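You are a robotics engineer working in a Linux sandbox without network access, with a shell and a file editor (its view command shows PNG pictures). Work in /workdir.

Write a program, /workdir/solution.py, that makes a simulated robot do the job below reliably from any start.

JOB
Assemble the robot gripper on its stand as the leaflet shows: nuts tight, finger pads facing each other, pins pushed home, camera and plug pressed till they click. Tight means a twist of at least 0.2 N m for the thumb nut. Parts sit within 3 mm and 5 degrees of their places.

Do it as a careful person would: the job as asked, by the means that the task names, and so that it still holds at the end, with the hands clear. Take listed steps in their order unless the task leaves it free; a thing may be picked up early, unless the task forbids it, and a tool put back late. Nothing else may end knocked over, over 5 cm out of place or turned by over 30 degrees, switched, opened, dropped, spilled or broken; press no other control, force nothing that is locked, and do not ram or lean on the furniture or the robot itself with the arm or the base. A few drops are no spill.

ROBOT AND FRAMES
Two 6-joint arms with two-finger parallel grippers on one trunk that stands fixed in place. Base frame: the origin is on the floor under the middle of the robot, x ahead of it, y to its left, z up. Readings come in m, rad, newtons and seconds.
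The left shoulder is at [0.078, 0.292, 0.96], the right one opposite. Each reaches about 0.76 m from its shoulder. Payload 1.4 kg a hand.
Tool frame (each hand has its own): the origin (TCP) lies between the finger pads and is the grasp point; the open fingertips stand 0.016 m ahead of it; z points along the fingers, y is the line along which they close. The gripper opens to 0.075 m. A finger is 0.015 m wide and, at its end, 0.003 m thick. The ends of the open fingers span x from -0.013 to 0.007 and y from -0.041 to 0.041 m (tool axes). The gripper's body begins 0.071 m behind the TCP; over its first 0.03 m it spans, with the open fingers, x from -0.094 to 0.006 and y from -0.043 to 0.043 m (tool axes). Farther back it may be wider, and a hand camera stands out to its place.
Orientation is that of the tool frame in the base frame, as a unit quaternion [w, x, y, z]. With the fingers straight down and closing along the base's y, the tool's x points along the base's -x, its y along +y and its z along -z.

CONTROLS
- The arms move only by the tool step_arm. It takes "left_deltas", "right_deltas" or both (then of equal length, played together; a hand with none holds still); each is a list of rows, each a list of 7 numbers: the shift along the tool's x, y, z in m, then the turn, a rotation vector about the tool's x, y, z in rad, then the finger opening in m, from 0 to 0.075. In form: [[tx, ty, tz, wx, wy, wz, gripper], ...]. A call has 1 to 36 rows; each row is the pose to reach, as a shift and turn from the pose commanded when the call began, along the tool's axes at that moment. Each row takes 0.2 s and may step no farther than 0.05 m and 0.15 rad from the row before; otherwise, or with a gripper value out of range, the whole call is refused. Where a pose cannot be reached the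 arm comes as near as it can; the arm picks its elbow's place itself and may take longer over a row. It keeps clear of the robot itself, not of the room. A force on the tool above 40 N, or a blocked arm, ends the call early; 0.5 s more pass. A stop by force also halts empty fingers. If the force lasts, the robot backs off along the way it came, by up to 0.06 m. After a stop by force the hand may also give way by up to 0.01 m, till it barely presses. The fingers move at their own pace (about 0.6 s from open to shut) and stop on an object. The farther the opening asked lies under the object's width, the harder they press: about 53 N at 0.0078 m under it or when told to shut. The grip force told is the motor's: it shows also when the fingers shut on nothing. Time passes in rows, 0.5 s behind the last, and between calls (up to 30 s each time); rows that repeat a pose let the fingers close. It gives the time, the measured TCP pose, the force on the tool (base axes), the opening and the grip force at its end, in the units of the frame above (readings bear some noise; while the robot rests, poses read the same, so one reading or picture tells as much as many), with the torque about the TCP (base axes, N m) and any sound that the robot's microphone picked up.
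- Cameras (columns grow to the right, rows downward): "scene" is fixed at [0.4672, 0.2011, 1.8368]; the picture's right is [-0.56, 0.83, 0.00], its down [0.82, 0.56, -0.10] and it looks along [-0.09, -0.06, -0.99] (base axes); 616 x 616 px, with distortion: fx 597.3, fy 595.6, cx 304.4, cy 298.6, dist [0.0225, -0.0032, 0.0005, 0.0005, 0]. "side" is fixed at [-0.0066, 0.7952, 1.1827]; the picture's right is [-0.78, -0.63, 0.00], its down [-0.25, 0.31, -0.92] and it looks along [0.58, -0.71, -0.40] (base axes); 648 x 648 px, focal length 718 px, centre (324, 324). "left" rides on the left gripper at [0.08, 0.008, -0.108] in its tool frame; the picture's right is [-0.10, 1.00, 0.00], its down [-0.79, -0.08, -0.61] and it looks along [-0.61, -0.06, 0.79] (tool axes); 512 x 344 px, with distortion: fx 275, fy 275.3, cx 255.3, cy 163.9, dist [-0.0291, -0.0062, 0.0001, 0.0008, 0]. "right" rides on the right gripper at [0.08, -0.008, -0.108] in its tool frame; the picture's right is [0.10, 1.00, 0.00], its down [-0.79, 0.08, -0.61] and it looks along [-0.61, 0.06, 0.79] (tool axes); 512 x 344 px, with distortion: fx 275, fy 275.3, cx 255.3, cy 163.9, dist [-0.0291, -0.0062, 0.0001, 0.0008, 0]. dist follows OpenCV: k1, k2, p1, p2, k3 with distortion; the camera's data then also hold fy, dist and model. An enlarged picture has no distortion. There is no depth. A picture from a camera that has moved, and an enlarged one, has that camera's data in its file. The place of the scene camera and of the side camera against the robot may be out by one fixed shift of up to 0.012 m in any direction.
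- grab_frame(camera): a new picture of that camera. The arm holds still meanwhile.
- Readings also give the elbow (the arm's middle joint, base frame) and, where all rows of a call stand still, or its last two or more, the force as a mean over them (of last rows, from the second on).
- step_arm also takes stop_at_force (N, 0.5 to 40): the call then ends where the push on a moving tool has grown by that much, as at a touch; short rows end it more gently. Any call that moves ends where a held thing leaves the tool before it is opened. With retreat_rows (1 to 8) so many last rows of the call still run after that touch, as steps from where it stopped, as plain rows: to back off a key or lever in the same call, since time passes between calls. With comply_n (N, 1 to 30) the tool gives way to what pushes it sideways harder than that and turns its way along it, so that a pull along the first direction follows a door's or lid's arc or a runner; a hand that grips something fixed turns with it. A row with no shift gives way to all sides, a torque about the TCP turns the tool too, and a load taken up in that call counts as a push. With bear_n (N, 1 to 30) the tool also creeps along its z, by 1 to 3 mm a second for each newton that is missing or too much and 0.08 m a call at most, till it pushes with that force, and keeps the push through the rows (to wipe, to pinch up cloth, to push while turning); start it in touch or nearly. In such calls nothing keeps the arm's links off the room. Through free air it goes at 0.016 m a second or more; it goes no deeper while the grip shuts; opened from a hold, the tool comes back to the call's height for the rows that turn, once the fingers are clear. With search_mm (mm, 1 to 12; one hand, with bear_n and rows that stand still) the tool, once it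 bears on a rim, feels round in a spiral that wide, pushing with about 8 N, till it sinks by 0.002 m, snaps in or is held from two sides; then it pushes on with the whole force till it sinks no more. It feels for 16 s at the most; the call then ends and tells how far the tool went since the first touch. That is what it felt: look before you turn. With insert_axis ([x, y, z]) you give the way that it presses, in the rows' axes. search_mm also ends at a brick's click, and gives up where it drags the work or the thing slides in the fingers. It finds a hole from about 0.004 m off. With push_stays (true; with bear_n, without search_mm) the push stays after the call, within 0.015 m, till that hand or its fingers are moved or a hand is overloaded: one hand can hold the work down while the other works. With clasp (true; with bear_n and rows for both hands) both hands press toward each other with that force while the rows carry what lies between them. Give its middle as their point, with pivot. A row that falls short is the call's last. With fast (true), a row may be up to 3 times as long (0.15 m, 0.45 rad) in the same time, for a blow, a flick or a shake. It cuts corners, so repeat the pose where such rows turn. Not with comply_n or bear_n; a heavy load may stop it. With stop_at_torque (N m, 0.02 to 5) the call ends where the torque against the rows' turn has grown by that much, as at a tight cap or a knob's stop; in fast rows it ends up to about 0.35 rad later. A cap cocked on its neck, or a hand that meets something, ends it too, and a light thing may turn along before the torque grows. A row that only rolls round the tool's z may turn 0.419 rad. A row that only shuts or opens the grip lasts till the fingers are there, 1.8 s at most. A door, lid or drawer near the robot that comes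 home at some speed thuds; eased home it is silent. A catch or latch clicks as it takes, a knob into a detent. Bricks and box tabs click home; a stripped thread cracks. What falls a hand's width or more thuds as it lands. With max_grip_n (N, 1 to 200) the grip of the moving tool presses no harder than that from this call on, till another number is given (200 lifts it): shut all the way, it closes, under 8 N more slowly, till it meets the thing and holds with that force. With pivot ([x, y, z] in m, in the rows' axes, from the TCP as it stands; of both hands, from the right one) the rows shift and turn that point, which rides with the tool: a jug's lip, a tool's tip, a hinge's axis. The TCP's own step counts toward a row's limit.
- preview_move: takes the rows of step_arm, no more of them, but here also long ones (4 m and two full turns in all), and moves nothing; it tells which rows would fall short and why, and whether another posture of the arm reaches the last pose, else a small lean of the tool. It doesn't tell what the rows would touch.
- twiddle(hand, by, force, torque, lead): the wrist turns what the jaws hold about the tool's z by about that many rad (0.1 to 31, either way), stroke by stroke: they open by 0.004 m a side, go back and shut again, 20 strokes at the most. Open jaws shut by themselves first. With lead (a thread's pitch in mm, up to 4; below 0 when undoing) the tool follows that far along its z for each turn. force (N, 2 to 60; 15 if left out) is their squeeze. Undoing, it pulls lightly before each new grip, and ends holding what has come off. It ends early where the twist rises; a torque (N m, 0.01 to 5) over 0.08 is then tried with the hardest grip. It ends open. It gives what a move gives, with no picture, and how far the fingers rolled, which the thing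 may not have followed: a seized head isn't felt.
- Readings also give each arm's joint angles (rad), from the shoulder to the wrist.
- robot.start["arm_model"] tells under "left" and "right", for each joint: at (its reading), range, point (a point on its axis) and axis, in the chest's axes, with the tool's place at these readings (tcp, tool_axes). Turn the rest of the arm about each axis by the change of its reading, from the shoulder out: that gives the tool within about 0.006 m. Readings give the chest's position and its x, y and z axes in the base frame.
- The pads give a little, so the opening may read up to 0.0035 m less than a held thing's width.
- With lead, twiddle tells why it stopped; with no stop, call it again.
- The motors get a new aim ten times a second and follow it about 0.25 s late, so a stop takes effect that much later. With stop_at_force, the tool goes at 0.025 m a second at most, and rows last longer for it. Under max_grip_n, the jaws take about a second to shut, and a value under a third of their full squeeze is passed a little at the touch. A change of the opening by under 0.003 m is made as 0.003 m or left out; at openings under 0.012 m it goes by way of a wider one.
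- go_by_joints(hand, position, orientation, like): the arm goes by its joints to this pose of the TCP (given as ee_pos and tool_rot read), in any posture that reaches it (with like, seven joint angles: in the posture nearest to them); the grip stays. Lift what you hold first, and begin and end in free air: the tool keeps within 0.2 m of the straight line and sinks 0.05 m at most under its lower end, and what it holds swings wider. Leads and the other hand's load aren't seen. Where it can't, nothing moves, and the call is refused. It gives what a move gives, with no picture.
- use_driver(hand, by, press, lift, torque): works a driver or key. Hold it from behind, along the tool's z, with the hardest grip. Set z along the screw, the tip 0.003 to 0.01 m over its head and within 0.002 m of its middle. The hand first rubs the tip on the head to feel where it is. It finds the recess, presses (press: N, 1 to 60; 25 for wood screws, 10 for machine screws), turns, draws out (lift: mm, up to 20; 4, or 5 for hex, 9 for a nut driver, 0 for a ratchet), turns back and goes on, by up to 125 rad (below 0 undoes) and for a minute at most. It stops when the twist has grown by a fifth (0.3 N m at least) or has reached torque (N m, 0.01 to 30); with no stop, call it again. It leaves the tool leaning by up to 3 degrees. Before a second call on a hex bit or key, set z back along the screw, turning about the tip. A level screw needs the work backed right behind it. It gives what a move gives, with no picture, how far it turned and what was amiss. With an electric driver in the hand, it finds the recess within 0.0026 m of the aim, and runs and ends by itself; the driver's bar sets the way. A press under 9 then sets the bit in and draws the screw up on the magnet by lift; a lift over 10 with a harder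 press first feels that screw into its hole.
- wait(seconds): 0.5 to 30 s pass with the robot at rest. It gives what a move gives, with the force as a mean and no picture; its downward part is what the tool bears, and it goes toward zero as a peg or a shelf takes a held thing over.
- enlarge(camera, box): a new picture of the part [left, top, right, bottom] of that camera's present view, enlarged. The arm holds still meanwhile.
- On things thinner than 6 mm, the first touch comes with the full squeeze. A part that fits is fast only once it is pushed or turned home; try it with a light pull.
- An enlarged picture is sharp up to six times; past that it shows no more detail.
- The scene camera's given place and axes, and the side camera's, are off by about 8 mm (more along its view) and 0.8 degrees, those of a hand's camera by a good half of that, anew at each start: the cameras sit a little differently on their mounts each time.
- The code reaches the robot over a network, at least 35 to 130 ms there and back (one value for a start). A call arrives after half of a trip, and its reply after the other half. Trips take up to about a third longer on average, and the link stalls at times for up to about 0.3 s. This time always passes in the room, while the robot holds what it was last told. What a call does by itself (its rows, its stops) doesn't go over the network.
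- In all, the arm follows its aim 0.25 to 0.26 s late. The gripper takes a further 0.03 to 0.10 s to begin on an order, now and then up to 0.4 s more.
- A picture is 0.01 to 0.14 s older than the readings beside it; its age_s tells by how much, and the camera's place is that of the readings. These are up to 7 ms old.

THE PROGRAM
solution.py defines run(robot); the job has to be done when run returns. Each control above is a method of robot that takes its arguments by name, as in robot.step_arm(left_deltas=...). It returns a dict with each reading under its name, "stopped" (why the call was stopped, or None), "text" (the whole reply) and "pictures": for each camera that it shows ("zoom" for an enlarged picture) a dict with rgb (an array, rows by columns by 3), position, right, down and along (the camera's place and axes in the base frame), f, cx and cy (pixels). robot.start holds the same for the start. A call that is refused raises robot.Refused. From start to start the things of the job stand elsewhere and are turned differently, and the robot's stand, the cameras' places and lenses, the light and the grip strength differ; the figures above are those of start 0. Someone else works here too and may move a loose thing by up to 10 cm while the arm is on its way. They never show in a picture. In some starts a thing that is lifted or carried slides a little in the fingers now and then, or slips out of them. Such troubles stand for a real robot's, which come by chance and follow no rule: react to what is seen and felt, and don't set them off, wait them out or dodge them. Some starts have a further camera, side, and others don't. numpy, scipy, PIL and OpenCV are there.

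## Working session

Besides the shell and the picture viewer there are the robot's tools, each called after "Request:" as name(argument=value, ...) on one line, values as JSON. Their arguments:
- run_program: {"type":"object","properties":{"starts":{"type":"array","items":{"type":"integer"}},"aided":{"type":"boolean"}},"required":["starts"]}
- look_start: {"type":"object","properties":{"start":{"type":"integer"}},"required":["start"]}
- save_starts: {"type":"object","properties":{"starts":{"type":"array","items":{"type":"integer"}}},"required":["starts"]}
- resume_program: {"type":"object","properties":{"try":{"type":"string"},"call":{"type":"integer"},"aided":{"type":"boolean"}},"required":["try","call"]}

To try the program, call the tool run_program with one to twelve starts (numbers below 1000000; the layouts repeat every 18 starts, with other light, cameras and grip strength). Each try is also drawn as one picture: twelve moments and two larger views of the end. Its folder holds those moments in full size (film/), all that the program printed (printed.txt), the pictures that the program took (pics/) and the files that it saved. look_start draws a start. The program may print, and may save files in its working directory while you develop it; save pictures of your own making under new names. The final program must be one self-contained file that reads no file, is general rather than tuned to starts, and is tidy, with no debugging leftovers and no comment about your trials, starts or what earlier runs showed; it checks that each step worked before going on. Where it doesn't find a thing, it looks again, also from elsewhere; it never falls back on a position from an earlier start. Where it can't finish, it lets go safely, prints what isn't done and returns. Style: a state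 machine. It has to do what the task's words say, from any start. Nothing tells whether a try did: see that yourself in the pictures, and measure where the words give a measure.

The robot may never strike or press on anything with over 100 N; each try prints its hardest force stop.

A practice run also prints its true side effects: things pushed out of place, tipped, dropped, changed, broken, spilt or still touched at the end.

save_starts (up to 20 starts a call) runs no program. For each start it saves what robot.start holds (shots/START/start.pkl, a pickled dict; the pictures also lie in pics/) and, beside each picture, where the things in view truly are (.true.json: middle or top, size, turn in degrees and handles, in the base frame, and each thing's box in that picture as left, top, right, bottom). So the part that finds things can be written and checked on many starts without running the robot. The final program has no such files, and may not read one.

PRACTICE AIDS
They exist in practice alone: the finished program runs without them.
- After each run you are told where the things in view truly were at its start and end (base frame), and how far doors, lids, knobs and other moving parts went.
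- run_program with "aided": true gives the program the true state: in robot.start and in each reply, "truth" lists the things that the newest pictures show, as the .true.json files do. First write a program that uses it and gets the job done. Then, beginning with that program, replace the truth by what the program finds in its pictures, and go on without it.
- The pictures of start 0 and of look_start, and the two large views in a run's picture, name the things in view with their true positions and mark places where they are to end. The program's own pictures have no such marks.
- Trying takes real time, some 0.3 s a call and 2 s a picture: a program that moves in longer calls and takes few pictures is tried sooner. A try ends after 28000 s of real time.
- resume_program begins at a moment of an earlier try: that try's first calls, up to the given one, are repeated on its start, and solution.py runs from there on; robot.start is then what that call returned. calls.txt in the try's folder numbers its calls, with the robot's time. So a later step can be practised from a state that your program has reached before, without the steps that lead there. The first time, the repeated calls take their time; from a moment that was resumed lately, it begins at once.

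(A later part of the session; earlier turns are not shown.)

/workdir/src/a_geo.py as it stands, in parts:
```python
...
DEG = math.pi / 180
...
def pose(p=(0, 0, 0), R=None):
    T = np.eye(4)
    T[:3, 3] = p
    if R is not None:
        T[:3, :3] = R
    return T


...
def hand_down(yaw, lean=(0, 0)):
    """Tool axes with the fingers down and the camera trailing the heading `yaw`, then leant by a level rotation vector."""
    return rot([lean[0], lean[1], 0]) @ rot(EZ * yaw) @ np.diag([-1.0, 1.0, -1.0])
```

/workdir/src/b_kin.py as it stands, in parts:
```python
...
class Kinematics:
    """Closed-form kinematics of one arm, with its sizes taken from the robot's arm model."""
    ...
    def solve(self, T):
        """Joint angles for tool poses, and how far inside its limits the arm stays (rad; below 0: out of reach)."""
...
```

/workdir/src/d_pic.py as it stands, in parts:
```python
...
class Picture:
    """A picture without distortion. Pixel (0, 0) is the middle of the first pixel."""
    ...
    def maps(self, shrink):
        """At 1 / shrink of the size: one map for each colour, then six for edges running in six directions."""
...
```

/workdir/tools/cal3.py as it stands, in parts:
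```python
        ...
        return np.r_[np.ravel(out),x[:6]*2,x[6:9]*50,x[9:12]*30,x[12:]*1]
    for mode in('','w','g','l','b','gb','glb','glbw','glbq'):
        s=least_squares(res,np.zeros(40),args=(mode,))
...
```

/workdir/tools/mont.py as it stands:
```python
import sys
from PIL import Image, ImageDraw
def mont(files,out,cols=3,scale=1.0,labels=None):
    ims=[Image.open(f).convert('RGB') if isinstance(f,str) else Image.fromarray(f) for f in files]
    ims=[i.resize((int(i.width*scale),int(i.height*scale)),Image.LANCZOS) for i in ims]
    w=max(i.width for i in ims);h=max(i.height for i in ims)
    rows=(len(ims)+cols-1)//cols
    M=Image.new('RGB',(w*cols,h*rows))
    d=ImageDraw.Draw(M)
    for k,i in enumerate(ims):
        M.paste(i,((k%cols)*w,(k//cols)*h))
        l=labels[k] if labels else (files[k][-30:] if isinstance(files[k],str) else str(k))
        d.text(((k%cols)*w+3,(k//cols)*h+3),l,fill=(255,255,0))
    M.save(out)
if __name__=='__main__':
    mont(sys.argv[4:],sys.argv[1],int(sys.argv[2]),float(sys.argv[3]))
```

Request:
run_program(starts=[1,2,3,4,6,7,9,10,11], aided=true)

```text
start 1: the program ran to its end; ended at 75 s after 50 calls; force stops 0; side effects: none; picture: runs/009_start1/film.png
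truly, at the start (base frame, m): spacer plate middle [0.349, 0.205, 0.726], turned -87.0 degrees; camera bracket middle [0.384, -0.134, 0.725], turned -98.0 degrees; gripper body middle [0.456, 0.187, 0.753], turned -95.0 degrees; padded finger middle [0.585, 0.045, 0.754], turned 5.0 degrees; lock pin middle [0.487, -0.128, 0.727], turned -64.0 degrees; padded finger middle [0.359, 0.312, 0.754], turned -7.0 degrees; lock pin middle [0.504, -0.192, 0.727], turned -84.0 degrees; thumb nut middle [0.571, -0.007, 0.733], turned 68.0 degrees; thumb nut middle [0.354, -0.297, 0.733], turned 174.0 degrees; wrist camera middle [0.536, 0.078, 0.738], turned -70.0 degrees; link plug middle [0.575, -0.324, 0.727], turned 130.0 degrees; stem middle [0.38, -0.435, 0.744], turned -90.0 degrees; shock cradle middle [0.39, -0.355, 0.74], turned -90.0 degrees; pop shield middle [0.5, -0.409, 0.812], turned -90.0 degrees; cast foot middle [0.458, -0.54, 0.735], turned -90.0 degrees; microphone body middle [0.385, -0.745, 0.755], turned -90.0 degrees
truly, at the end (base frame, m): spacer plate middle [0.349, 0.205, 0.726], turned -87.0 degrees; camera bracket middle [0.384, -0.134, 0.725], turned -98.0 degrees; gripper body middle [0.456, 0.187, 0.753], turned -95.0 degrees; padded finger middle [0.585, 0.045, 0.754], turned 5.0 degrees; lock pin middle [0.487, -0.128, 0.727], turned -64.0 degrees; padded finger middle [0.359, 0.312, 0.754], turned -7.0 degrees; lock pin middle [0.504, -0.192, 0.727], turned -84.0 degrees; thumb nut middle [0.571, -0.007, 0.733], turned 68.0 degrees; thumb nut middle [0.354, -0.297, 0.733], turned 174.0 degrees; wrist camera middle [0.536, 0.078, 0.738], turned -70.0 degrees; link plug middle [0.575, -0.324, 0.727], turned 130.0 degrees; shock cradle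 middle [0.39, -0.355, 0.74], turned -90.0 degrees; stem middle [0.38, -0.435, 0.744], turned -90.0 degrees; water bottle middle [0.48, 0.6, 0.95], turned -90.0 degrees; pop shield middle [0.5, -0.409, 0.812], turned -90.0 degrees
off left 0.17849430586038384 time: 38.3
left_ee_pos: [0.3541, -0.0113, 0.9664]
left_tool_rot: [-0.066, -0.252, 0.965, -0.032]
left_wrist_force: [-1.4, 1.7, -0.4]
left_wrist_torque: [0.07, 0.01, -0.03]
left_opening: 0.0749
left_grasp_force: 0.2
left_joint angles: [0.665, 0.744, 0.0, 0.89, 1.536, 1.428, 1.173]
left_elbow: [0.2159
off right 0.34395658581912913 time: 66.0
left_ee_pos: [0.1341, 0.3724, 1.001]
left_tool_rot: [-0.038, 0.765, -0.643, -0.006]
left_wrist_force: [0.6, -0.1, -0.1]
left_wrist_torque: [-0.01, 0.02, 0.01]
left_opening: 0.0749
left_grasp_force: 0.1
left_joint angles: [-1.051, -0.599, 0.0, 2.149, 1.517, 1.569, 0.693]
left_elbow: [-0.00

start 2: the program ran to its end; ended at 69 s after 48 calls; force stops 0; side effects: none; picture: runs/009_start2/film.png
truly, at the start (base frame, m): spacer plate middle [0.364, 0.095, 0.726], turned 73.0 degrees; camera bracket middle [0.386, -0.244, 0.725], turned -86.0 degrees; gripper body middle [0.457, 0.095, 0.753], turned -85.0 degrees; padded finger middle [0.556, -0.079, 0.754], turned 114.0 degrees; lock pin middle [0.492, -0.224, 0.727], turned -93.0 degrees; padded finger middle [0.404, 0.221, 0.754], turned 11.0 degrees; lock pin middle [0.518, -0.277, 0.727], turned -71.0 degrees; thumb nut middle [0.348, -0.073, 0.733], turned 34.0 degrees; thumb nut middle [0.366, -0.139, 0.733], turned 160.0 degrees; wrist camera middle [0.41, -0.045, 0.736], turned -174.0 degrees; link plug middle [0.41, -0.389, 0.727], turned -44.0 degrees; shock cradle middle [0.39, -0.455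, 0.74], turned -90.0 degrees; pop shield middle [0.5, -0.509, 0.812], turned -90.0 degrees; battery middle [0.5, -0.443, 0.749], turned -90.0 degrees; stem middle [0.38, -0.535, 0.744], turned -90.0 degrees; leaflet middle [0.658, -0.198, 0.867], turned -91.0 degrees
truly, at the end (base frame, m): spacer plate middle [0.364, 0.095, 0.726], turned 73.0 degrees; camera bracket middle [0.386, -0.244, 0.725], turned -86.0 degrees; gripper body middle [0.457, 0.095, 0.753], turned -85.0 degrees; padded finger middle [0.556, -0.079, 0.754], turned 114.0 degrees; lock pin middle [0.492, -0.224, 0.727], turned -93.0 degrees; padded finger middle [0.404, 0.221, 0.754], turned 11.0 degrees; lock pin middle [0.518, -0.277, 0.727], turned -71.0 degrees; thumb nut middle [0.348, -0.073, 0.733], turned 34.0 degrees; thumb nut middle [0.366, -0.139, 0.733], turned 160.0 degrees; wrist camera middle [0.41, -0.045, 0.736], turned -174.0 degrees; link plug middle [0.41, -0.389, 0.727], turned -44.0 degrees; bottle cap middle [0.48, 0.5, 1.048], turned -90.0 degrees; water bottle middle [0.48, 0.5, 0.95], turned -90.0 degrees; shock cradle middle [0.39, -0.455, 0.74], turned -90.0 degrees
off left 0.6163046187479674 time: 36.0
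left_ee_pos: [0.3504, 0.0061, 0.9643]
left_tool_rot: [-0.026, -0.025, 0.999, -0.036]
left_wrist_force: [-5.4, 4.2, -2.6]
left_wrist_torque: [-0.1, -0.22, -0.02]
left_opening: 0.075
left_grasp_force: 0.0
left_joint angles: [0.684, 0.712, 0.0, 0.932, 1.489, 1.48, 0.735]
left_elbow: [0.2091,
off left 1.036213629699512 time: 38.8
left_ee_pos: [0.3048, 0.0471, 1.0082]
left_tool_rot: [-0.023, -0.026, 0.999, -0.035]
left_wrist_force: [0.9, 0.1, 0.3]
left_wrist_torque: [-0.04, -0.09, 0.03]
left_opening: 0.075
left_grasp_force: 0.0
left_joint angles: [0.679, 0.438, 0.0, 1.187, 1.506, 1.489, 0.731]
left_elbow: [0.1629, 
left stopped in row 12 (left hand): the arm was blocked (hand on something outside); the commanded pose is now the measured one
off right 0.07085955331076443 time: 59.0
left_ee_pos: [0.3346, 0.1942, 1.0429]
left_tool_rot: [0.056, -0.221, 0.967, -0.117]
left_wrist_force: [-0.4, -3.0, 1.0]
left_wrist_torque: [-0.08, -0.07, 0.04]
left_opening: 0.075
left_grasp_force: 0.0
left_joint angles: [0.182, 0.044, 0.0, 1.55, 1.351, 1.4, 0.648]
left_elbow: [0.091, 0.2

start 3: the program ran to its end; ended at 70 s after 47 calls; force stops 0; side effects: none; picture: runs/009_start3/film.png
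truly, at the start (base frame, m): spacer plate middle [0.408, 0.185, 0.726], turned -85.0 degrees; camera bracket middle [0.443, -0.254, 0.725], turned 58.0 degrees; gripper body middle [0.507, 0.2, 0.753], turned 68.0 degrees; padded finger middle [0.532, 0.092, 0.754], turned 54.0 degrees; lock pin middle [0.59, -0.187, 0.727], turned -93.0 degrees; padded finger middle [0.71, 0.271, 0.754], turned -116.0 degrees; lock pin middle [0.567, -0.235, 0.727], turned -76.0 degrees; thumb nut middle [0.607, -0.108, 0.733], turned 84.0 degrees; thumb nut middle [0.486, -0.139, 0.733], turned 4.0 degrees; wrist camera middle [0.428, 0.017, 0.736], turned -177.0 degrees; link plug middle [0.468, 0.074, 0.727], turned 126.0 degrees; water bottle middle [0.53, 0.55, 0.95], turned -90.0 degrees; shock cradle middle [0.44, -0.405, 0.74], turned -90.0 degrees; calculator middle [0.53, 0.75, 0.858], turned -100.0 degrees; battery middle [0.55, -0.393, 0.749], turned -90.0 degrees; pop shield middle [0.55, -0.459, 0.812], turned -90.0 degrees
truly, at the end (base frame, m): spacer plate middle [0.408, 0.185, 0.726], turned -85.0 degrees; camera bracket middle [0.443, -0.254, 0.725], turned 58.0 degrees; gripper body middle [0.507, 0.2, 0.753], turned 68.0 degrees; padded finger middle [0.532, 0.092, 0.754], turned 54.0 degrees; lock pin middle [0.59, -0.187, 0.727], turned -93.0 degrees; padded finger middle [0.71, 0.271, 0.754], turned -116.0 degrees; lock pin middle [0.567, -0.235, 0.727], turned -76.0 degrees; thumb nut middle [0.607, -0.108, 0.733], turned 84.0 degrees; thumb nut middle [0.486, -0.139, 0.733], turned 4.0 degrees; wrist camera middle [0.428, 0.017, 0.736], turned -177.0 degrees; link plug middle [0.468, 0.074, 0.727], turned 126.0 degrees; water bottle middle [0.53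, 0.55, 0.95], turned -90.0 degrees; shock cradle middle [0.44, -0.405, 0.74], turned -90.0 degrees
off left 0.17798451174085406 time: 33.7
left_ee_pos: [0.3532, -0.0142, 0.9668]
left_tool_rot: [-0.061, -0.248, 0.966, -0.036]
left_wrist_force: [4.6, -4.1, 1.7]
left_wrist_torque: [-0.01, 0.02, -0.05]
left_opening: 0.0749
left_grasp_force: 0.0
left_joint angles: [0.672, 0.738, 0.0, 0.899, 1.52, 1.429, 1.173]
left_elbow: [0.215,
off left 0.03886209116294781 time: 39.5
left_ee_pos: [0.1203, 0.2106, 1.0074]
left_tool_rot: [0.016, -0.026, 0.999, -0.022]
left_wrist_force: [-1.2, -0.3, 0.7]
left_wrist_torque: [0.03, 0.05, -0.02]
left_opening: 0.0749
left_grasp_force: 0.1
left_joint angles: [0.681, -0.56, 0.0, 2.11, 1.539, 1.557, 0.731]
left_elbow: [-0.0341,
off right 0.4871575361559677 time: 61.7
left_ee_pos: [0.1348, 0.3713, 1.0007]
left_tool_rot: [-0.036, 0.767, -0.64, -0.005]
left_wrist_force: [-0.1, -0.5, -0.1]
left_wrist_torque: [0.02, -0.01, -0.05]
left_opening: 0.0749
left_grasp_force: 0.0
left_joint angles: [-1.045, -0.599, 0.0, 2.152, 1.517, 1.567, 0.705]
left_elbow: [-0.
off right 0.03441862157570852 time: 68.1
left_ee_pos: [0.1348, 0.3713, 1.0007]
left_tool_rot: [-0.036, 0.767, -0.64, -0.005]
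left_wrist_force: [0.2, 0.8, 0.9]
left_wrist_torque: [-0.01, -0.02, 0.0]
left_opening: 0.0749
left_grasp_force: 0.2
left_joint angles: [-1.045, -0.599, 0.0, 2.152, 1.517, 1.567, 0.705]
left_elbow: [-0.005,

start 4: the program crashed; ended at 68 s after 48 calls; force stops 0; side effects: none; picture: runs/009_start4/film.png
truly, at the start (base frame, m): spacer plate middle [0.36, 0.291, 0.726], turned -82.0 degrees; camera bracket middle [0.396, -0.036, 0.725], turned 177.0 degrees; gripper body middle [0.45, 0.307, 0.753], turned -88.0 degrees; padded finger middle [0.566, 0.274, 0.754], turned -41.0 degrees; lock pin middle [0.533, -0.021, 0.727], turned -105.0 degrees; padded finger middle [0.5, 0.321, 0.754], turned 83.0 degrees; lock pin middle [0.532, -0.077, 0.727], turned -96.0 degrees; thumb nut middle [0.474, 0.417, 0.733], turned 119.0 degrees; thumb nut middle [0.386, 0.12, 0.733], turned -118.0 degrees; wrist camera middle [0.536, 0.169, 0.736], turned 127.0 degrees; link plug middle [0.546, 0.025, 0.727], turned 1.0 degrees; shock cradle middle [0.39, -0.255, 0.74], turned -90.0 degrees; pop shield middle [0.5, -0.309, 0.812], turned -90.0 degrees; water bottle middle [0.48, 0.7, 0.95], turned -90.0 degrees; battery middle [0.5, -0.243, 0.749], turned -90.0 degrees; stem middle [0.38, -0.335, 0.744], turned -90.0 degrees
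truly, at the end (base frame, m): spacer plate middle [0.36, 0.291, 0.726], turned -82.0 degrees; camera bracket middle [0.396, -0.036, 0.725], turned 177.0 degrees; gripper body middle [0.45, 0.307, 0.753], turned -88.0 degrees; padded finger middle [0.566, 0.274, 0.754], turned -41.0 degrees; lock pin middle [0.533, -0.021, 0.727], turned -105.0 degrees; padded finger middle [0.5, 0.321, 0.754], turned 83.0 degrees; lock pin middle [0.532, -0.077, 0.727], turned -96.0 degrees; thumb nut middle [0.474, 0.417, 0.733], turned 119.0 degrees; thumb nut middle [0.386, 0.12, 0.733], turned -118.0 degrees; wrist camera middle [0.536, 0.169, 0.736], turned 127.0 degrees; link plug middle [0.546, 0.025, 0.727], turned 1.0 degrees; shock cradle middle [0.39, -0.255, 0.74], turned -90.0 degrees; stem middle [0.38, -0.335, 0.744], turned -90.0 degrees; pop shield middle [0.5, -0.309, 0.812], turned -90.0 degrees; battery middle [0.5, -0.243, 0.749], turned -90.0 degrees
off left 0.17608178027997412 time: 33.2
left_ee_pos: [0.3526, -0.0121, 0.9673]
left_tool_rot: [-0.062, -0.25, 0.966, -0.031]
left_wrist_force: [-0.9, 0.0, -0.7]
left_wrist_torque: [0.04, -0.02, -0.01]
left_opening: 0.0751
left_grasp_force: 0.0
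left_joint angles: [0.67, 0.738, 0.0, 0.894, 1.534, 1.435, 1.175]
left_elbow: [0.215,
off right 0.20386295178251368 time: 61.8
left_ee_pos: [0.1338, 0.3726, 1.0015]
left_tool_rot: [-0.036, 0.768, -0.639, -0.007]
left_wrist_force: [0.9, -1.0, -0.9]
left_wrist_torque: [-0.02, 0.06, 0.02]
left_opening: 0.0751
left_grasp_force: 0.1
left_joint angles: [-1.051, -0.595, 0.0, 2.145, 1.518, 1.574, 0.702]
left_elbow: [-0.0
Traceback (most recent call last):
  File "solution.py", line 188, in run
    park(h)
    ~~~~^^^
  File "solution.py", line 175, in park
    jgo(a,fold(q[0],0.7*S[h]));jgo(a,fold(-S[h]*1.05,0.7*S[h]))
    ~~~^^^^^^^^^^^^^^^^^^^^^^^
  File "solution.py", line 160, in jgo
    a.r=a.robot.step_arm(**{a.h+'_deltas':rows}); a.T=rpose(a.r,a.h)
        ~~~~~~~~~~~~~~~~^^^^^^^^^^^^^^^^^^^^^^^^
Refused: row 1 steps farther than a row can; nothing moved

start 6: the program ran to its end; ended at 71 s after 48 calls; force stops 0; side effects: none; picture: runs/009_start6/film.png
truly, at the start (base frame, m): spacer plate middle [0.424, 0.075, 0.726], turned -91.0 degrees; camera bracket middle [0.405, -0.233, 0.725], turned 102.0 degrees; gripper body middle [0.497, 0.226, 0.753], turned 15.0 degrees; padded finger middle [0.482, -0.002, 0.754], turned -29.0 degrees; lock pin middle [0.523, -0.236, 0.727], turned -97.0 degrees; padded finger middle [0.563, -0.154, 0.754], turned 76.0 degrees; lock pin middle [0.547, -0.297, 0.727], turned -93.0 degrees; thumb nut middle [0.487, 0.087, 0.733], turned -68.0 degrees; thumb nut middle [0.398, -0.09, 0.733], turned 10.0 degrees; wrist camera middle [0.352, 0.096, 0.736], turned 93.0 degrees; link plug middle [0.686, -0.353, 0.727], turned 53.0 degrees; shock cradle middle [0.39, -0.455, 0.74], turned -90.0 degrees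; battery middle [0.5, -0.443, 0.749], turned -90.0 degrees; pop shield middle [0.5, -0.509, 0.812], turned -90.0 degrees; stem middle [0.38, -0.535, 0.744], turned -90.0 degrees; leaflet middle [0.672, -0.042, 0.867], turned -90.0 degrees
truly, at the end (base frame, m): spacer plate middle [0.424, 0.075, 0.726], turned -91.0 degrees; camera bracket middle [0.405, -0.233, 0.725], turned 102.0 degrees; gripper body middle [0.497, 0.226, 0.753], turned 15.0 degrees; padded finger middle [0.482, -0.002, 0.754], turned -29.0 degrees; lock pin middle [0.523, -0.236, 0.727], turned -97.0 degrees; padded finger middle [0.563, -0.154, 0.754], turned 76.0 degrees; lock pin middle [0.547, -0.297, 0.727], turned -93.0 degrees; thumb nut middle [0.487, 0.087, 0.733], turned -68.0 degrees; thumb nut middle [0.398, -0.09, 0.733], turned 10.0 degrees; wrist camera middle [0.352, 0.096, 0.736], turned 93.0 degrees; link plug middle [0.686, -0.353, 0.727], turned 53.0 degrees; bottle cap middle [0.48, 0.5, 1.048], turned -90.0 degrees; water bottle middle [0.48, 0.5, 0.95], turned -90.0 degrees; shock cradle middle [0.39, -0.455, 0.74], turned -90.0 degrees
off left 0.33921502197616804 time: 36.1
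left_ee_pos: [0.3501, -0.0035, 0.9683]
left_tool_rot: [-0.053, -0.17, 0.983, -0.033]
left_wrist_force: [0.6, -0.2, -0.1]
left_wrist_torque: [0.01, -0.04, -0.04]
left_opening: 0.075
left_grasp_force: 0.0
left_joint angles: [0.67, 0.73, 0.0, 0.899, 1.534, 1.447, 1.012]
left_elbow: [0.2139, 
off right 0.4154480870392273 time: 63.9
left_ee_pos: [0.1336, 0.3716, 1.0011]
left_tool_rot: [-0.036, 0.767, -0.64, -0.006]
left_wrist_force: [-0.2, 0.8, -1.0]
left_wrist_torque: [0.01, 0.0, -0.03]
left_opening: 0.075
left_grasp_force: 0.1
left_joint angles: [-1.052, -0.599, 0.0, 2.149, 1.518, 1.569, 0.7]
left_elbow: [-0.0039, 
off right 1.1343555320474419 time: 67.3
left_ee_pos: [0.1336, 0.3717, 1.0011]
left_tool_rot: [-0.036, 0.767, -0.64, -0.006]
left_wrist_force: [1.5, -0.3, 0.4]
left_wrist_torque: [-0.01, 0.05, 0.03]
left_opening: 0.075
left_grasp_force: 0.0
left_joint angles: [-1.052, -0.599, 0.0, 2.149, 1.518, 1.569, 0.7]
left_elbow: [-0.0039,

start 7: the program ran to its end; ended at 68 s after 47 calls; force stops 0; side effects: none; picture: runs/009_start7/film.png
truly, at the start (base frame, m): spacer plate middle [0.416, 0.179, 0.726], turned -89.0 degrees; camera bracket middle [0.448, -0.152, 0.725], turned -91.0 degrees; gripper body middle [0.509, 0.215, 0.753], turned -81.0 degrees; padded finger middle [0.527, 0.376, 0.754], turned -29.0 degrees; lock pin middle [0.447, -0.009, 0.727], turned -112.0 degrees; padded finger middle [0.503, -0.044, 0.754], turned 31.0 degrees; lock pin middle [0.543, -0.108, 0.727], turned -75.0 degrees; thumb nut middle [0.471, 0.109, 0.733], turned 163.0 degrees; thumb nut middle [0.616, -0.003, 0.733], turned -75.0 degrees; wrist camera middle [0.599, 0.079, 0.736], turned 67.0 degrees; link plug middle [0.384, -0.013, 0.727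], turned -36.0 degrees; stem middle [0.43, -0.385, 0.744], turned -90.0 degrees; shock cradle middle [0.44, -0.305, 0.74], turned -90.0 degrees; pop shield middle [0.55, -0.359, 0.812], turned -90.0 degrees; cast foot middle [0.509, -0.49, 0.735], turned -90.0 degrees; microphone body middle [0.435, -0.695, 0.755], turned -90.0 degrees
truly, at the end (base frame, m): spacer plate middle [0.416, 0.179, 0.726], turned -89.0 degrees; camera bracket middle [0.448, -0.152, 0.725], turned -91.0 degrees; gripper body middle [0.509, 0.215, 0.753], turned -81.0 degrees; padded finger middle [0.527, 0.376, 0.754], turned -29.0 degrees; lock pin middle [0.447, -0.009, 0.727], turned -112.0 degrees; padded finger middle [0.503, -0.044, 0.754], turned 31.0 degrees; lock pin middle [0.543, -0.108, 0.727], turned -75.0 degrees; thumb nut middle [0.471, 0.109, 0.733], turned 163.0 degrees; thumb nut middle [0.616, -0.003, 0.733], turned -75.0 degrees; wrist camera middle [0.599, 0.079, 0.736], turned 67.0 degrees; link plug middle [0.384, -0.013, 0.727], turned -36.0 degrees; shock cradle middle [0.44, -0.305, 0.74], turned -90.0 degrees; stem middle [0.43, -0.385, 0.744], turned -90.0 degrees; pop shield middle [0.55, -0.359, 0.812], turned -90.0 degrees; battery middle [0.55, -0.293, 0.749], turned -90.0 degrees
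off left 0.21218865673944243 time: 36.8
left_ee_pos: [0.3519, -0.0095, 0.9691]
left_tool_rot: [-0.061, -0.234, 0.97, -0.035]
left_wrist_force: [0.7, -1.2, -0.1]
left_wrist_torque: [0.01, 0.04, -0.02]
left_opening: 0.0751
left_grasp_force: 0.0
left_joint angles: [0.667, 0.73, 0.0, 0.902, 1.531, 1.431, 1.14]
left_elbow: [0.2138, 
off right 0.03138094497686339 time: 60.0
left_ee_pos: [0.1337, 0.3711, 1.0012]
left_tool_rot: [-0.036, 0.767, -0.64, -0.005]
left_wrist_force: [0.7, -1.3, -0.4]
left_wrist_torque: [0.03, 0.0, -0.02]
left_opening: 0.0751
left_grasp_force: 0.0
left_joint angles: [-1.052, -0.6, 0.0, 2.149, 1.52, 1.569, 0.698]
left_elbow: [-0.0041, 
off right 0.8176014108745144 time: 63.9
left_ee_pos: [0.1336, 0.3711, 1.0012]
left_tool_rot: [-0.036, 0.767, -0.64, -0.005]
left_wrist_force: [-0.2, -0.1, -0.2]
left_wrist_torque: [-0.02, -0.02, 0.04]
left_opening: 0.0751
left_grasp_force: 0.0
left_joint angles: [-1.052, -0.6, 0.0, 2.149, 1.52, 1.569, 0.698]
left_elbow: [-0.004
off right 1.1413411142269059 time: 66.3
left_ee_pos: [0.1336, 0.3711, 1.0012]
left_tool_rot: [-0.036, 0.767, -0.64, -0.005]
left_wrist_force: [1.7, -0.1, 0.0]
left_wrist_torque: [0.04, -0.02, 0.02]
left_opening: 0.0751
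left_grasp_force: 0.1
left_joint angles: [-1.052, -0.6, 0.0, 2.149, 1.52, 1.569, 0.698]
left_elbow: [-0.0041, 
off right 0.8009267400065812 time: 68.1
left_ee_pos: [0.1336, 0.3711, 1.0012]
left_tool_rot: [-0.036, 0.767, -0.64, -0.005]
left_wrist_force: [0.6, -1.3, -0.6]
left_wrist_torque: [0.02, 0.01, 0.05]
left_opening: 0.0751
left_grasp_force: 0.0
left_joint angles: [-1.054, -0.6, 0.0, 2.149, 1.52, 1.569, 0.698]
left_elbow: [-0.0041,

start 9: the program crashed; ended at 39 s after 35 calls; force stops 0; side effects: none; picture: runs/009_start9/film.png
truly, at the start (base frame, m): spacer plate middle [0.56, 0.106, 0.726], turned -131.0 degrees; camera bracket middle [0.303, -0.209, 0.725], turned 47.0 degrees; gripper body middle [0.612, 0.041, 0.753], turned -134.0 degrees; padded finger middle [0.448, -0.028, 0.754], turned 76.0 degrees; lock pin middle [0.432, -0.256, 0.727], turned -155.0 degrees; padded finger middle [0.517, -0.153, 0.76], turned 45.0 degrees; lock pin middle [0.409, -0.171, 0.727], turned -150.0 degrees; thumb nut middle [0.402, -0.053, 0.733], turned -106.0 degrees; thumb nut middle [0.559, -0.076, 0.733], turned 96.0 degrees; wrist camera middle [0.721, 0.109, 0.736], turned 55.0 degrees; link plug middle [0.465, -0.226, 0.727], turned -70.0 degrees; pop shield middle [0.206, -0.431, 0.812], turned -135.0 degrees; battery middle [0.252, -0.384, 0.749], turned -135.0 degrees; leaflet middle [0.614, -0.254, 0.867], turned -137.0 degrees; shock cradle middle [0.166, -0.315, 0.74], turned -135.0 degrees; leaflet middle [0.232, -0.642, 0.867], turned -135.0 degrees
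truly, at the end (base frame, m): spacer plate middle [0.56, 0.106, 0.726], turned -131.0 degrees; camera bracket middle [0.303, -0.209, 0.725], turned 47.0 degrees; gripper body middle [0.612, 0.041, 0.753], turned -134.0 degrees; padded finger middle [0.448, -0.028, 0.754], turned 76.0 degrees; lock pin middle [0.432, -0.256, 0.727], turned -155.0 degrees; padded finger middle [0.517, -0.153, 0.76], turned 45.0 degrees; lock pin middle [0.409, -0.171, 0.727], turned -150.0 degrees; thumb nut middle [0.402, -0.053, 0.733], turned -106.0 degrees; thumb nut middle [0.559, -0.076, 0.733], turned 96.0 degrees; wrist camera middle [0.721, 0.109, 0.736], turned 55.0 degrees; link plug middle [0.465, -0.226, 0.727], turned -70.0 degrees; shock cradle middle [0.166, -0.315, 0.74], turned -135.0 degrees; pop shield middle [0.206, -0.431, 0.812], turned -135.0 degrees; battery middle [0.252, -0.384, 0.749], turned -135.0 degrees; leaflet middle [0.232, -0.642, 0.867], turned -135.0 degrees
off left 0.5158434575612503 time: 32.8
left_ee_pos: [0.3547, -0.0003, 0.9652]
left_tool_rot: [-0.03, -0.079, 0.995, -0.044]
left_wrist_force: [6.0, -4.2, 0.8]
left_wrist_torque: [-0.07, -0.1, -0.07]
left_opening: 0.075
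left_grasp_force: 0.0
left_joint angles: [0.675, 0.724, 0.0, 0.911, 1.489, 1.466, 0.834]
left_elbow: [0.2122,
off left 1.0525784265924873 time: 35.6
left_ee_pos: [0.3062, 0.0414, 1.0063]
left_tool_rot: [-0.032, -0.069, 0.996, -0.036]
left_wrist_force: [1.3, -0.4, 0.1]
left_wrist_torque: [-0.06, -0.05, -0.02]
left_opening: 0.075
left_grasp_force: 0.1
left_joint angles: [0.675, 0.454, 0.0, 1.176, 1.511, 1.473, 0.813]
left_elbow: [0.1658
Traceback (most recent call last):
  File "solution.py", line 188, in run
    park(h)
    ~~~~^^^
  File "solution.py", line 175, in park
    jgo(a,fold(q[0],0.7*S[h]));jgo(a,fold(-S[h]*1.05,0.7*S[h]))
                               ~~~^^^^^^^^^^^^^^^^^^^^^^^^^^^^^
  File "solution.py", line 160, in jgo
    a.r=a.robot.step_arm(**{a.h+'_deltas':rows}); a.T=rpose(a.r,a.h)
        ~~~~~~~~~~~~~~~~^^^^^^^^^^^^^^^^^^^^^^^^
Refused: row 1 steps farther than a row can; nothing moved

start 10: the program ran to its end; ended at 70 s after 47 calls; force stops 0; side effects: none; picture: runs/009_start10/film.png
truly, at the start (base frame, m): spacer plate middle [0.364, 0.149, 0.726], turned -87.0 degrees; camera bracket middle [0.364, -0.193, 0.725], turned -127.0 degrees; gripper body middle [0.445, 0.155, 0.753], turned -91.0 degrees; padded finger middle [0.337, 0.298, 0.754], turned -155.0 degrees; lock pin middle [0.496, -0.071, 0.727], turned -84.0 degrees; padded finger middle [0.552, 0.019, 0.754], turned 91.0 degrees; lock pin middle [0.547, -0.127, 0.727], turned -86.0 degrees; thumb nut middle [0.395, -0.013, 0.733], turned -71.0 degrees; thumb nut middle [0.557, 0.07, 0.733], turned -162.0 degrees; wrist camera middle [0.613, 0.314, 0.736], turned 33.0 degrees; link plug middle [0.486, -0.134, 0.727], turned 161.0 degrees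; shock cradle middle [0.39, -0.355, 0.74], turned -90.0 degrees; battery middle [0.5, -0.343, 0.749], turned -90.0 degrees; pop shield middle [0.5, -0.409, 0.812], turned -90.0 degrees; leaflet middle [0.669, 0.01, 0.867], turned -90.0 degrees; stem middle [0.38, -0.435, 0.744], turned -90.0 degrees
truly, at the end (base frame, m): spacer plate middle [0.364, 0.149, 0.726], turned -87.0 degrees; camera bracket middle [0.364, -0.193, 0.725], turned -127.0 degrees; gripper body middle [0.445, 0.155, 0.753], turned -91.0 degrees; padded finger middle [0.337, 0.298, 0.754], turned -155.0 degrees; lock pin middle [0.496, -0.071, 0.727], turned -84.0 degrees; padded finger middle [0.552, 0.019, 0.754], turned 91.0 degrees; lock pin middle [0.547, -0.127, 0.727], turned -86.0 degrees; thumb nut middle [0.395, -0.013, 0.733], turned -71.0 degrees; thumb nut middle [0.557, 0.07, 0.733], turned -162.0 degrees; wrist camera middle [0.613, 0.314, 0.736], turned 33.0 degrees; link plug middle [0.486, -0.134, 0.727], turned 161.0 degrees; shock cradle middle [0.39, -0.355, 0.74], turned -90.0 degrees; stem middle [0.38, -0.435, 0.744], turned -90.0 degrees; bottle cap middle [0.48, 0.6, 1.048], turned -90.0 degrees; water bottle middle [0.48, 0.6, 0.95], turned -90.0 degrees; pop shield middle [0.5, -0.409, 0.812], turned -90.0 degrees
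off left 0.28289095623839633 time: 33.6
left_ee_pos: [0.3521, -0.0069, 0.968]
left_tool_rot: [-0.057, -0.199, 0.978, -0.034]
left_wrist_force: [-2.5, 1.2, -0.9]
left_wrist_torque: [0.02, -0.03, 0.02]
left_opening: 0.075
left_grasp_force: 0.1
left_joint angles: [0.668, 0.737, 0.0, 0.892, 1.534, 1.44, 1.068]
left_elbow: [0.2152, 
off left 0.04129614046388552 time: 39.3
left_ee_pos: [0.116, 0.2136, 1.0015]
left_tool_rot: [0.022, -0.024, 0.999, -0.023]
left_wrist_force: [1.9, -0.1, 1.6]
left_wrist_torque: [0.01, 0.04, 0.01]
left_opening: 0.075
left_grasp_force: 0.1
left_joint angles: [0.693, -0.595, 0.0, 2.147, 1.527, 1.564, 0.742]
left_elbow: [-0.039, 0.
off right 0.38349457258829445 time: 61.4
left_ee_pos: [0.1334, 0.3716, 1.001]
left_tool_rot: [-0.036, 0.767, -0.641, -0.005]
left_wrist_force: [0.5, -0.4, -0.3]
left_wrist_torque: [-0.01, -0.03, 0.03]
left_opening: 0.075
left_grasp_force: 0.1
left_joint angles: [-1.054, -0.599, 0.0, 2.15, 1.518, 1.567, 0.695]
left_elbow: [-0.003

start 11: the program ran to its end; ended at 70 s after 47 calls; force stops 0; side effects: none; picture: runs/009_start11/film.png
truly, at the start (base frame, m): spacer plate middle [0.398, 0.362, 0.726], turned -87.0 degrees; camera bracket middle [0.438, -0.014, 0.725], turned 7.0 degrees; gripper body middle [0.485, 0.35, 0.753], turned -90.0 degrees; padded finger middle [0.624, 0.201, 0.754], turned 80.0 degrees; lock pin middle [0.555, 0.03, 0.727], turned -99.0 degrees; padded finger middle [0.401, 0.112, 0.754], turned -45.0 degrees; lock pin middle [0.61, -0.016, 0.727], turned -76.0 degrees; thumb nut middle [0.555, 0.247, 0.733], turned 2.0 degrees; thumb nut middle [0.511, -0.107, 0.733], turned 125.0 degrees; wrist camera middle [0.661, 0.447, 0.736], turned 50.0 degrees;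 link plug middle [0.596, -0.111, 0.727], turned 32.0 degrees; shock cradle middle [0.44, -0.205, 0.74], turned -90.0 degrees; stem middle [0.43, -0.285, 0.744], turned -90.0 degrees; pop shield middle [0.55, -0.259, 0.812], turned -90.0 degrees; battery middle [0.55, -0.193, 0.749], turned -90.0 degrees; leaflet middle [0.719, 0.16, 0.867], turned -90.0 degrees
truly, at the end (base frame, m): spacer plate middle [0.398, 0.362, 0.726], turned -87.0 degrees; camera bracket middle [0.438, -0.014, 0.725], turned 7.0 degrees; gripper body middle [0.485, 0.35, 0.753], turned -90.0 degrees; padded finger middle [0.624, 0.201, 0.754], turned 80.0 degrees; lock pin middle [0.555, 0.03, 0.727], turned -99.0 degrees; padded finger middle [0.401, 0.112, 0.754], turned -45.0 degrees; lock pin middle [0.61, -0.016, 0.727], turned -76.0 degrees; thumb nut middle [0.555, 0.247, 0.733], turned 2.0 degrees; thumb nut middle [0.511, -0.107, 0.733], turned 125.0 degrees; wrist camera middle [0.661, 0.447, 0.736], turned 50.0 degrees; link plug middle [0.596, -0.111, 0.727], turned 32.0 degrees; stem middle [0.43, -0.285, 0.744], turned -90.0 degrees; shock cradle middle [0.44, -0.205, 0.74], turned -90.0 degrees
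off left 0.2811004085687916 time: 34.0
left_ee_pos: [0.3509, -0.0072, 0.9685]
left_tool_rot: [-0.057, -0.199, 0.978, -0.035]
left_wrist_force: [-2.3, -0.3, -0.9]
left_wrist_torque: [0.05, 0.0, -0.01]
left_opening: 0.075
left_grasp_force: 0.1
left_joint angles: [0.67, 0.733, 0.0, 0.897, 1.532, 1.438, 1.068]
left_elbow: [0.2139,
off right 0.4816866149010419 time: 61.8
left_ee_pos: [0.1333, 0.3717, 1.0013]
left_tool_rot: [-0.039, 0.767, -0.64, -0.007]
left_wrist_force: [0.2, -0.7, -0.5]
left_wrist_torque: [-0.01, 0.0, 0.01]
left_opening: 0.075
left_grasp_force: 0.1
left_joint angles: [-1.052, -0.606, 0.0, 2.15, 1.518, 1.573, 0.698]
left_elbow: [-0.0049,
```

```bash
cd /workdir; export OMP_NUM_THREADS=1 OPENBLAS_NUM_THREADS=1; sed -i "s/for mode in('','w','g','l','b','gb','glb','glbw','glbq')/for mode in('gbw','glbw')/" tools/cal3.py; python3 tools/cal3.py | cut -c1-420; python3 - <<'E'
exec(open('tools/dev.py').read())
D=pickle.load(open('v/ba6.pkl','rb'))[0]; print({k:round(float(v),1) for k,v in D.items()})
d=pickle.load(open('shots/5/start.pkl','rb'))
K=Kinematics(d['arm_model']['left'],np.array([0,0,.96]))
for lean in(0,10,20,35):
  for roll in(0,90):
    out=[]
    for z in(0.73,0.8,0.85,0.9,0.93,0.96,1.0):
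        r=np.arange(0.1,0.8,0.005);T=np.array([pose([0.06+x,0.3,z],hand_down(roll*DEG,(0,-lean*DEG))) for x in r]);ok=r[K.solve(T)[1]>0.04]
        out.append(f'{z}:{ok.min():.2f}-{ok.max():.2f}' if len(ok) else '-')
    print(lean,roll,*out)
E
```

```text
[[-0.09713, -0.78767, -0.60839, 0.07984], [0.99527, -0.07687, -0.05938, 0.00776], [1e-05, -0.61128, 0.79142, -0.10798], [0.0, 0.0, 0.0, 1.0]]
left gbw rms [0.5   0.395 0.308 0.059 0.083 0.099] dq [ 0.02  1.2   0.21 -0.16  1.44  1.77] mount [-2.6 -1.   1.9] [-0.13  0.04  0.09] [-0.023  0.022  0.061  0.028]  [-0.1   -0.012  0.009 -0.001 -0.024 -0.027] [ 0.015  0.002  0.     0.001 -0.017 -0.006]
left glbw rms [0.468 0.387 0.28  0.062 0.07  0.088] dq [ 0.    1.04 -0.06  0.58  1.41  1.79] mount [-2.6 -2.   3.2] [-0.13  0.04  0.09] [0.022 0.078 0.069 0.085] [ 0.005 -0.011  0.006 -0.    -0.05  -0.001] [-0.107 -0.014  0.005 -0.006  0.    -0.006] [ 0.021  0.    -0.002 -0.001 -0.022 -0.006]
[[0.09713, -0.78741, -0.60873, 0.07985], [0.99527, 0.07624, 0.0602, -0.00774], [-0.001, -0.6117, 0.79109, -0.10806], [0.0, 0.0, 0.0, 1.0]]
right gbw rms [0.608 0.479 0.358 0.088 0.091 0.11 ] dq [-0.02  1.85 -1.86 -2.17  0.28  4.56] mount [ 3.9  2.8 -7.3] [-0.02  0.01 -0.07] [ 0.179 -0.165 -0.233  0.165]  [-0.117 -0.009 -0.007 -0.015 -0.024  0.01 ] [ 0.009 -0.008 -0.01  -0.005 -0.027  0.001]
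right glbw rms [0.555 0.463 0.294 0.055 0.067 0.079] dq [ 0.01  2.23 -1.51 -3.6   0.45  4.53] mount [ 3.9 -0.  -3.5] [-0.05  0.03 -0.05] [ 0.033 -0.058 -0.073  0.49 ] [-0.005  0.016  0.012  0.024  0.018 -0.   ] [-0.113 -0.008 -0.01  -0.022 -0.046 -0.003] [ 0.004 -0.008 -0.    -0.004 -0.024  0.001]
{'pitch': 57.2, 'sb_x': 109.8, 'sb_y': 79.9, 'sb_z': 5.8, 'scr_x': 46.2, 'scr_y': 31.0, 'scr_d': 7.5, 'col_d': 57.2, 'col_h': 25.0, 'fl_z': 41.6, 'fl_t': 9.6, 'fl_x': 140.0, 'fl_y': 43.7, 'stud_d': 5.8, 'stud_h': 83.5, 'sp_R': 6.5, 'sp_hole': 5.9, 'sp_f': 0.4, 'br_R': 6.5, 'br_hole': 7.6, 'tab_w': 51.2, 'tab_l': 75.6, 'win_x': 25.9, 'win_y': 15.9, 'win_c': 56.1, 'bo_t': 7.5, 'bo_R': 6.2, 'ho_x': 57.5, 'ho_y': 44.3, 'ho_z': 46.2, 'ho_f': 3.8, 'so_x': 20.2, 'so_y': 29.8, 'so_c': 17.0, 'so_ix': 10.4, 'so_iy': 14.6, 'so_hz': 57.2, 'so_hd': 4.7, 'lab_x': 44.6, 'lab_z': 20.7, 'lab_c': 26.6, 'bo_hole': 7.3, 'nut_d': 25.4, 'nut_c': 4.9, 'nut_cd': 19.5, 'nut_hole': 6.0, 'pin_h': 21.9, 'pin_d': 4.9, 'pin_f': 2.5, 'fi_x': 13.7, 'fi_y': 18.2, 'fi_t': 19.7, 'ta_x': 10.3, 'ta_y': 13.9, 'pad_y': 16.7, 'pad_z': 27.1, 'pad_top': 67.0, 'fi_hz': 10.0, 'fi_hd': 5.8, 'fi_f': 1.3, 'cam_z': 27.9, 'cam_f': 3.3, 'ft_x': 24.2, 'ft_y': 14.6, 'ft_z': 7.9, 'len_d': 19.5, 'len_x': -11.0, 'len_z': 3.6, 'sock_x': 14.0, 'sock_d': 12.0, 'pl_stub': 8.9, 'pl_sd': 9.9, 'pl_col': 18.8, 'pl_cd': 13.7, 'pl_f': 3.6}
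0 0 0.73:0.10-0.49 0.8:0.10-0.48 0.85:0.10-0.47 0.9:0.10-0.45 0.93:0.10-0.43 0.96:0.10-0.40 1.0:0.12-0.34
0 90 0.73:0.11-0.53 0.8:0.10-0.52 0.85:0.10-0.51 0.9:0.10-0.49 0.93:0.10-0.47 0.96:0.10-0.44 1.0:0.16-0.38
10 0 0.73:0.12-0.53 0.8:0.10-0.52 0.85:0.10-0.51 0.9:0.10-0.50 0.93:0.10-0.48 0.96:0.10-0.47 1.0:0.10-0.43
10 90 0.73:0.15-0.57 0.8:0.11-0.57 0.85:0.10-0.56 0.9:0.10-0.54 0.93:0.10-0.53 0.96:0.10-0.51 1.0:0.12-0.48
20 0 0.73:0.16-0.57 0.8:0.12-0.57 0.85:0.10-0.56 0.9:0.10-0.54 0.93:0.10-0.53 0.96:0.10-0.51 1.0:0.10-0.49
20 90 0.73:0.19-0.61 0.8:0.16-0.61 0.85:0.10-0.60 0.9:0.10-0.59 0.93:0.10-0.57 0.96:0.10-0.56 1.0:0.11-0.54
35 0 0.73:0.22-0.63 0.8:0.20-0.63 0.85:0.10-0.62 0.9:0.10-0.61 0.93:0.10-0.60 0.96:0.10-0.58 1.0:0.10-0.56
35 90 0.73:0.24-0.67 0.8:0.24-0.67 0.85:0.10-0.66 0.9:0.10-0.65 0.93:0.10-0.64 0.96:0.11-0.63 1.0:0.12-0.61
```

```bash
cd /workdir; export OMP_NUM_THREADS=1 OPENBLAS_NUM_THREADS=1; mkdir -p data; for s in 0 5 8; do cp runs/008_start$s/z.pkl data/s$s.pkl; done; for s in 1 2 3 6 7 10 11; do cp runs/009_start$s/z.pkl data/s$s.pkl; done; cat > tools/t_col.py <<'E'
exec(open('tools/dev.py').read())
PAL=np.array([(0,110,0),(0,0,255),(255,0,0),(255,255,0),(255,255,0),(255,128,0),(255,255,255),(60,60,60),(0,0,0)],float)
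ims=[]
for s in map(int,sys.argv[1:]):
    st,z=pickle.load(open(f'data/s{s}.pkl','rb'))
    p=Picture(z[0][3],'scene');m=p.maps(1)[:9];print(s,p.table)
    ims+=[p.raw,np.einsum('khw,kc->hwc',m[[0,1,2,3,5,6,7]],PAL[[0,1,2,3,5,6,7]]).clip(0,255).astype(np.uint8)]
mont(ims[::2]+ims[1::2],'v/a.png',len(ims)//2,0.9)
E
python3 tools/t_col.py 3 7 11
```

```text
3 [-0.118 -0.082]
7 [-0.107 -0.191]
11 [-0.182 -0.076]
```

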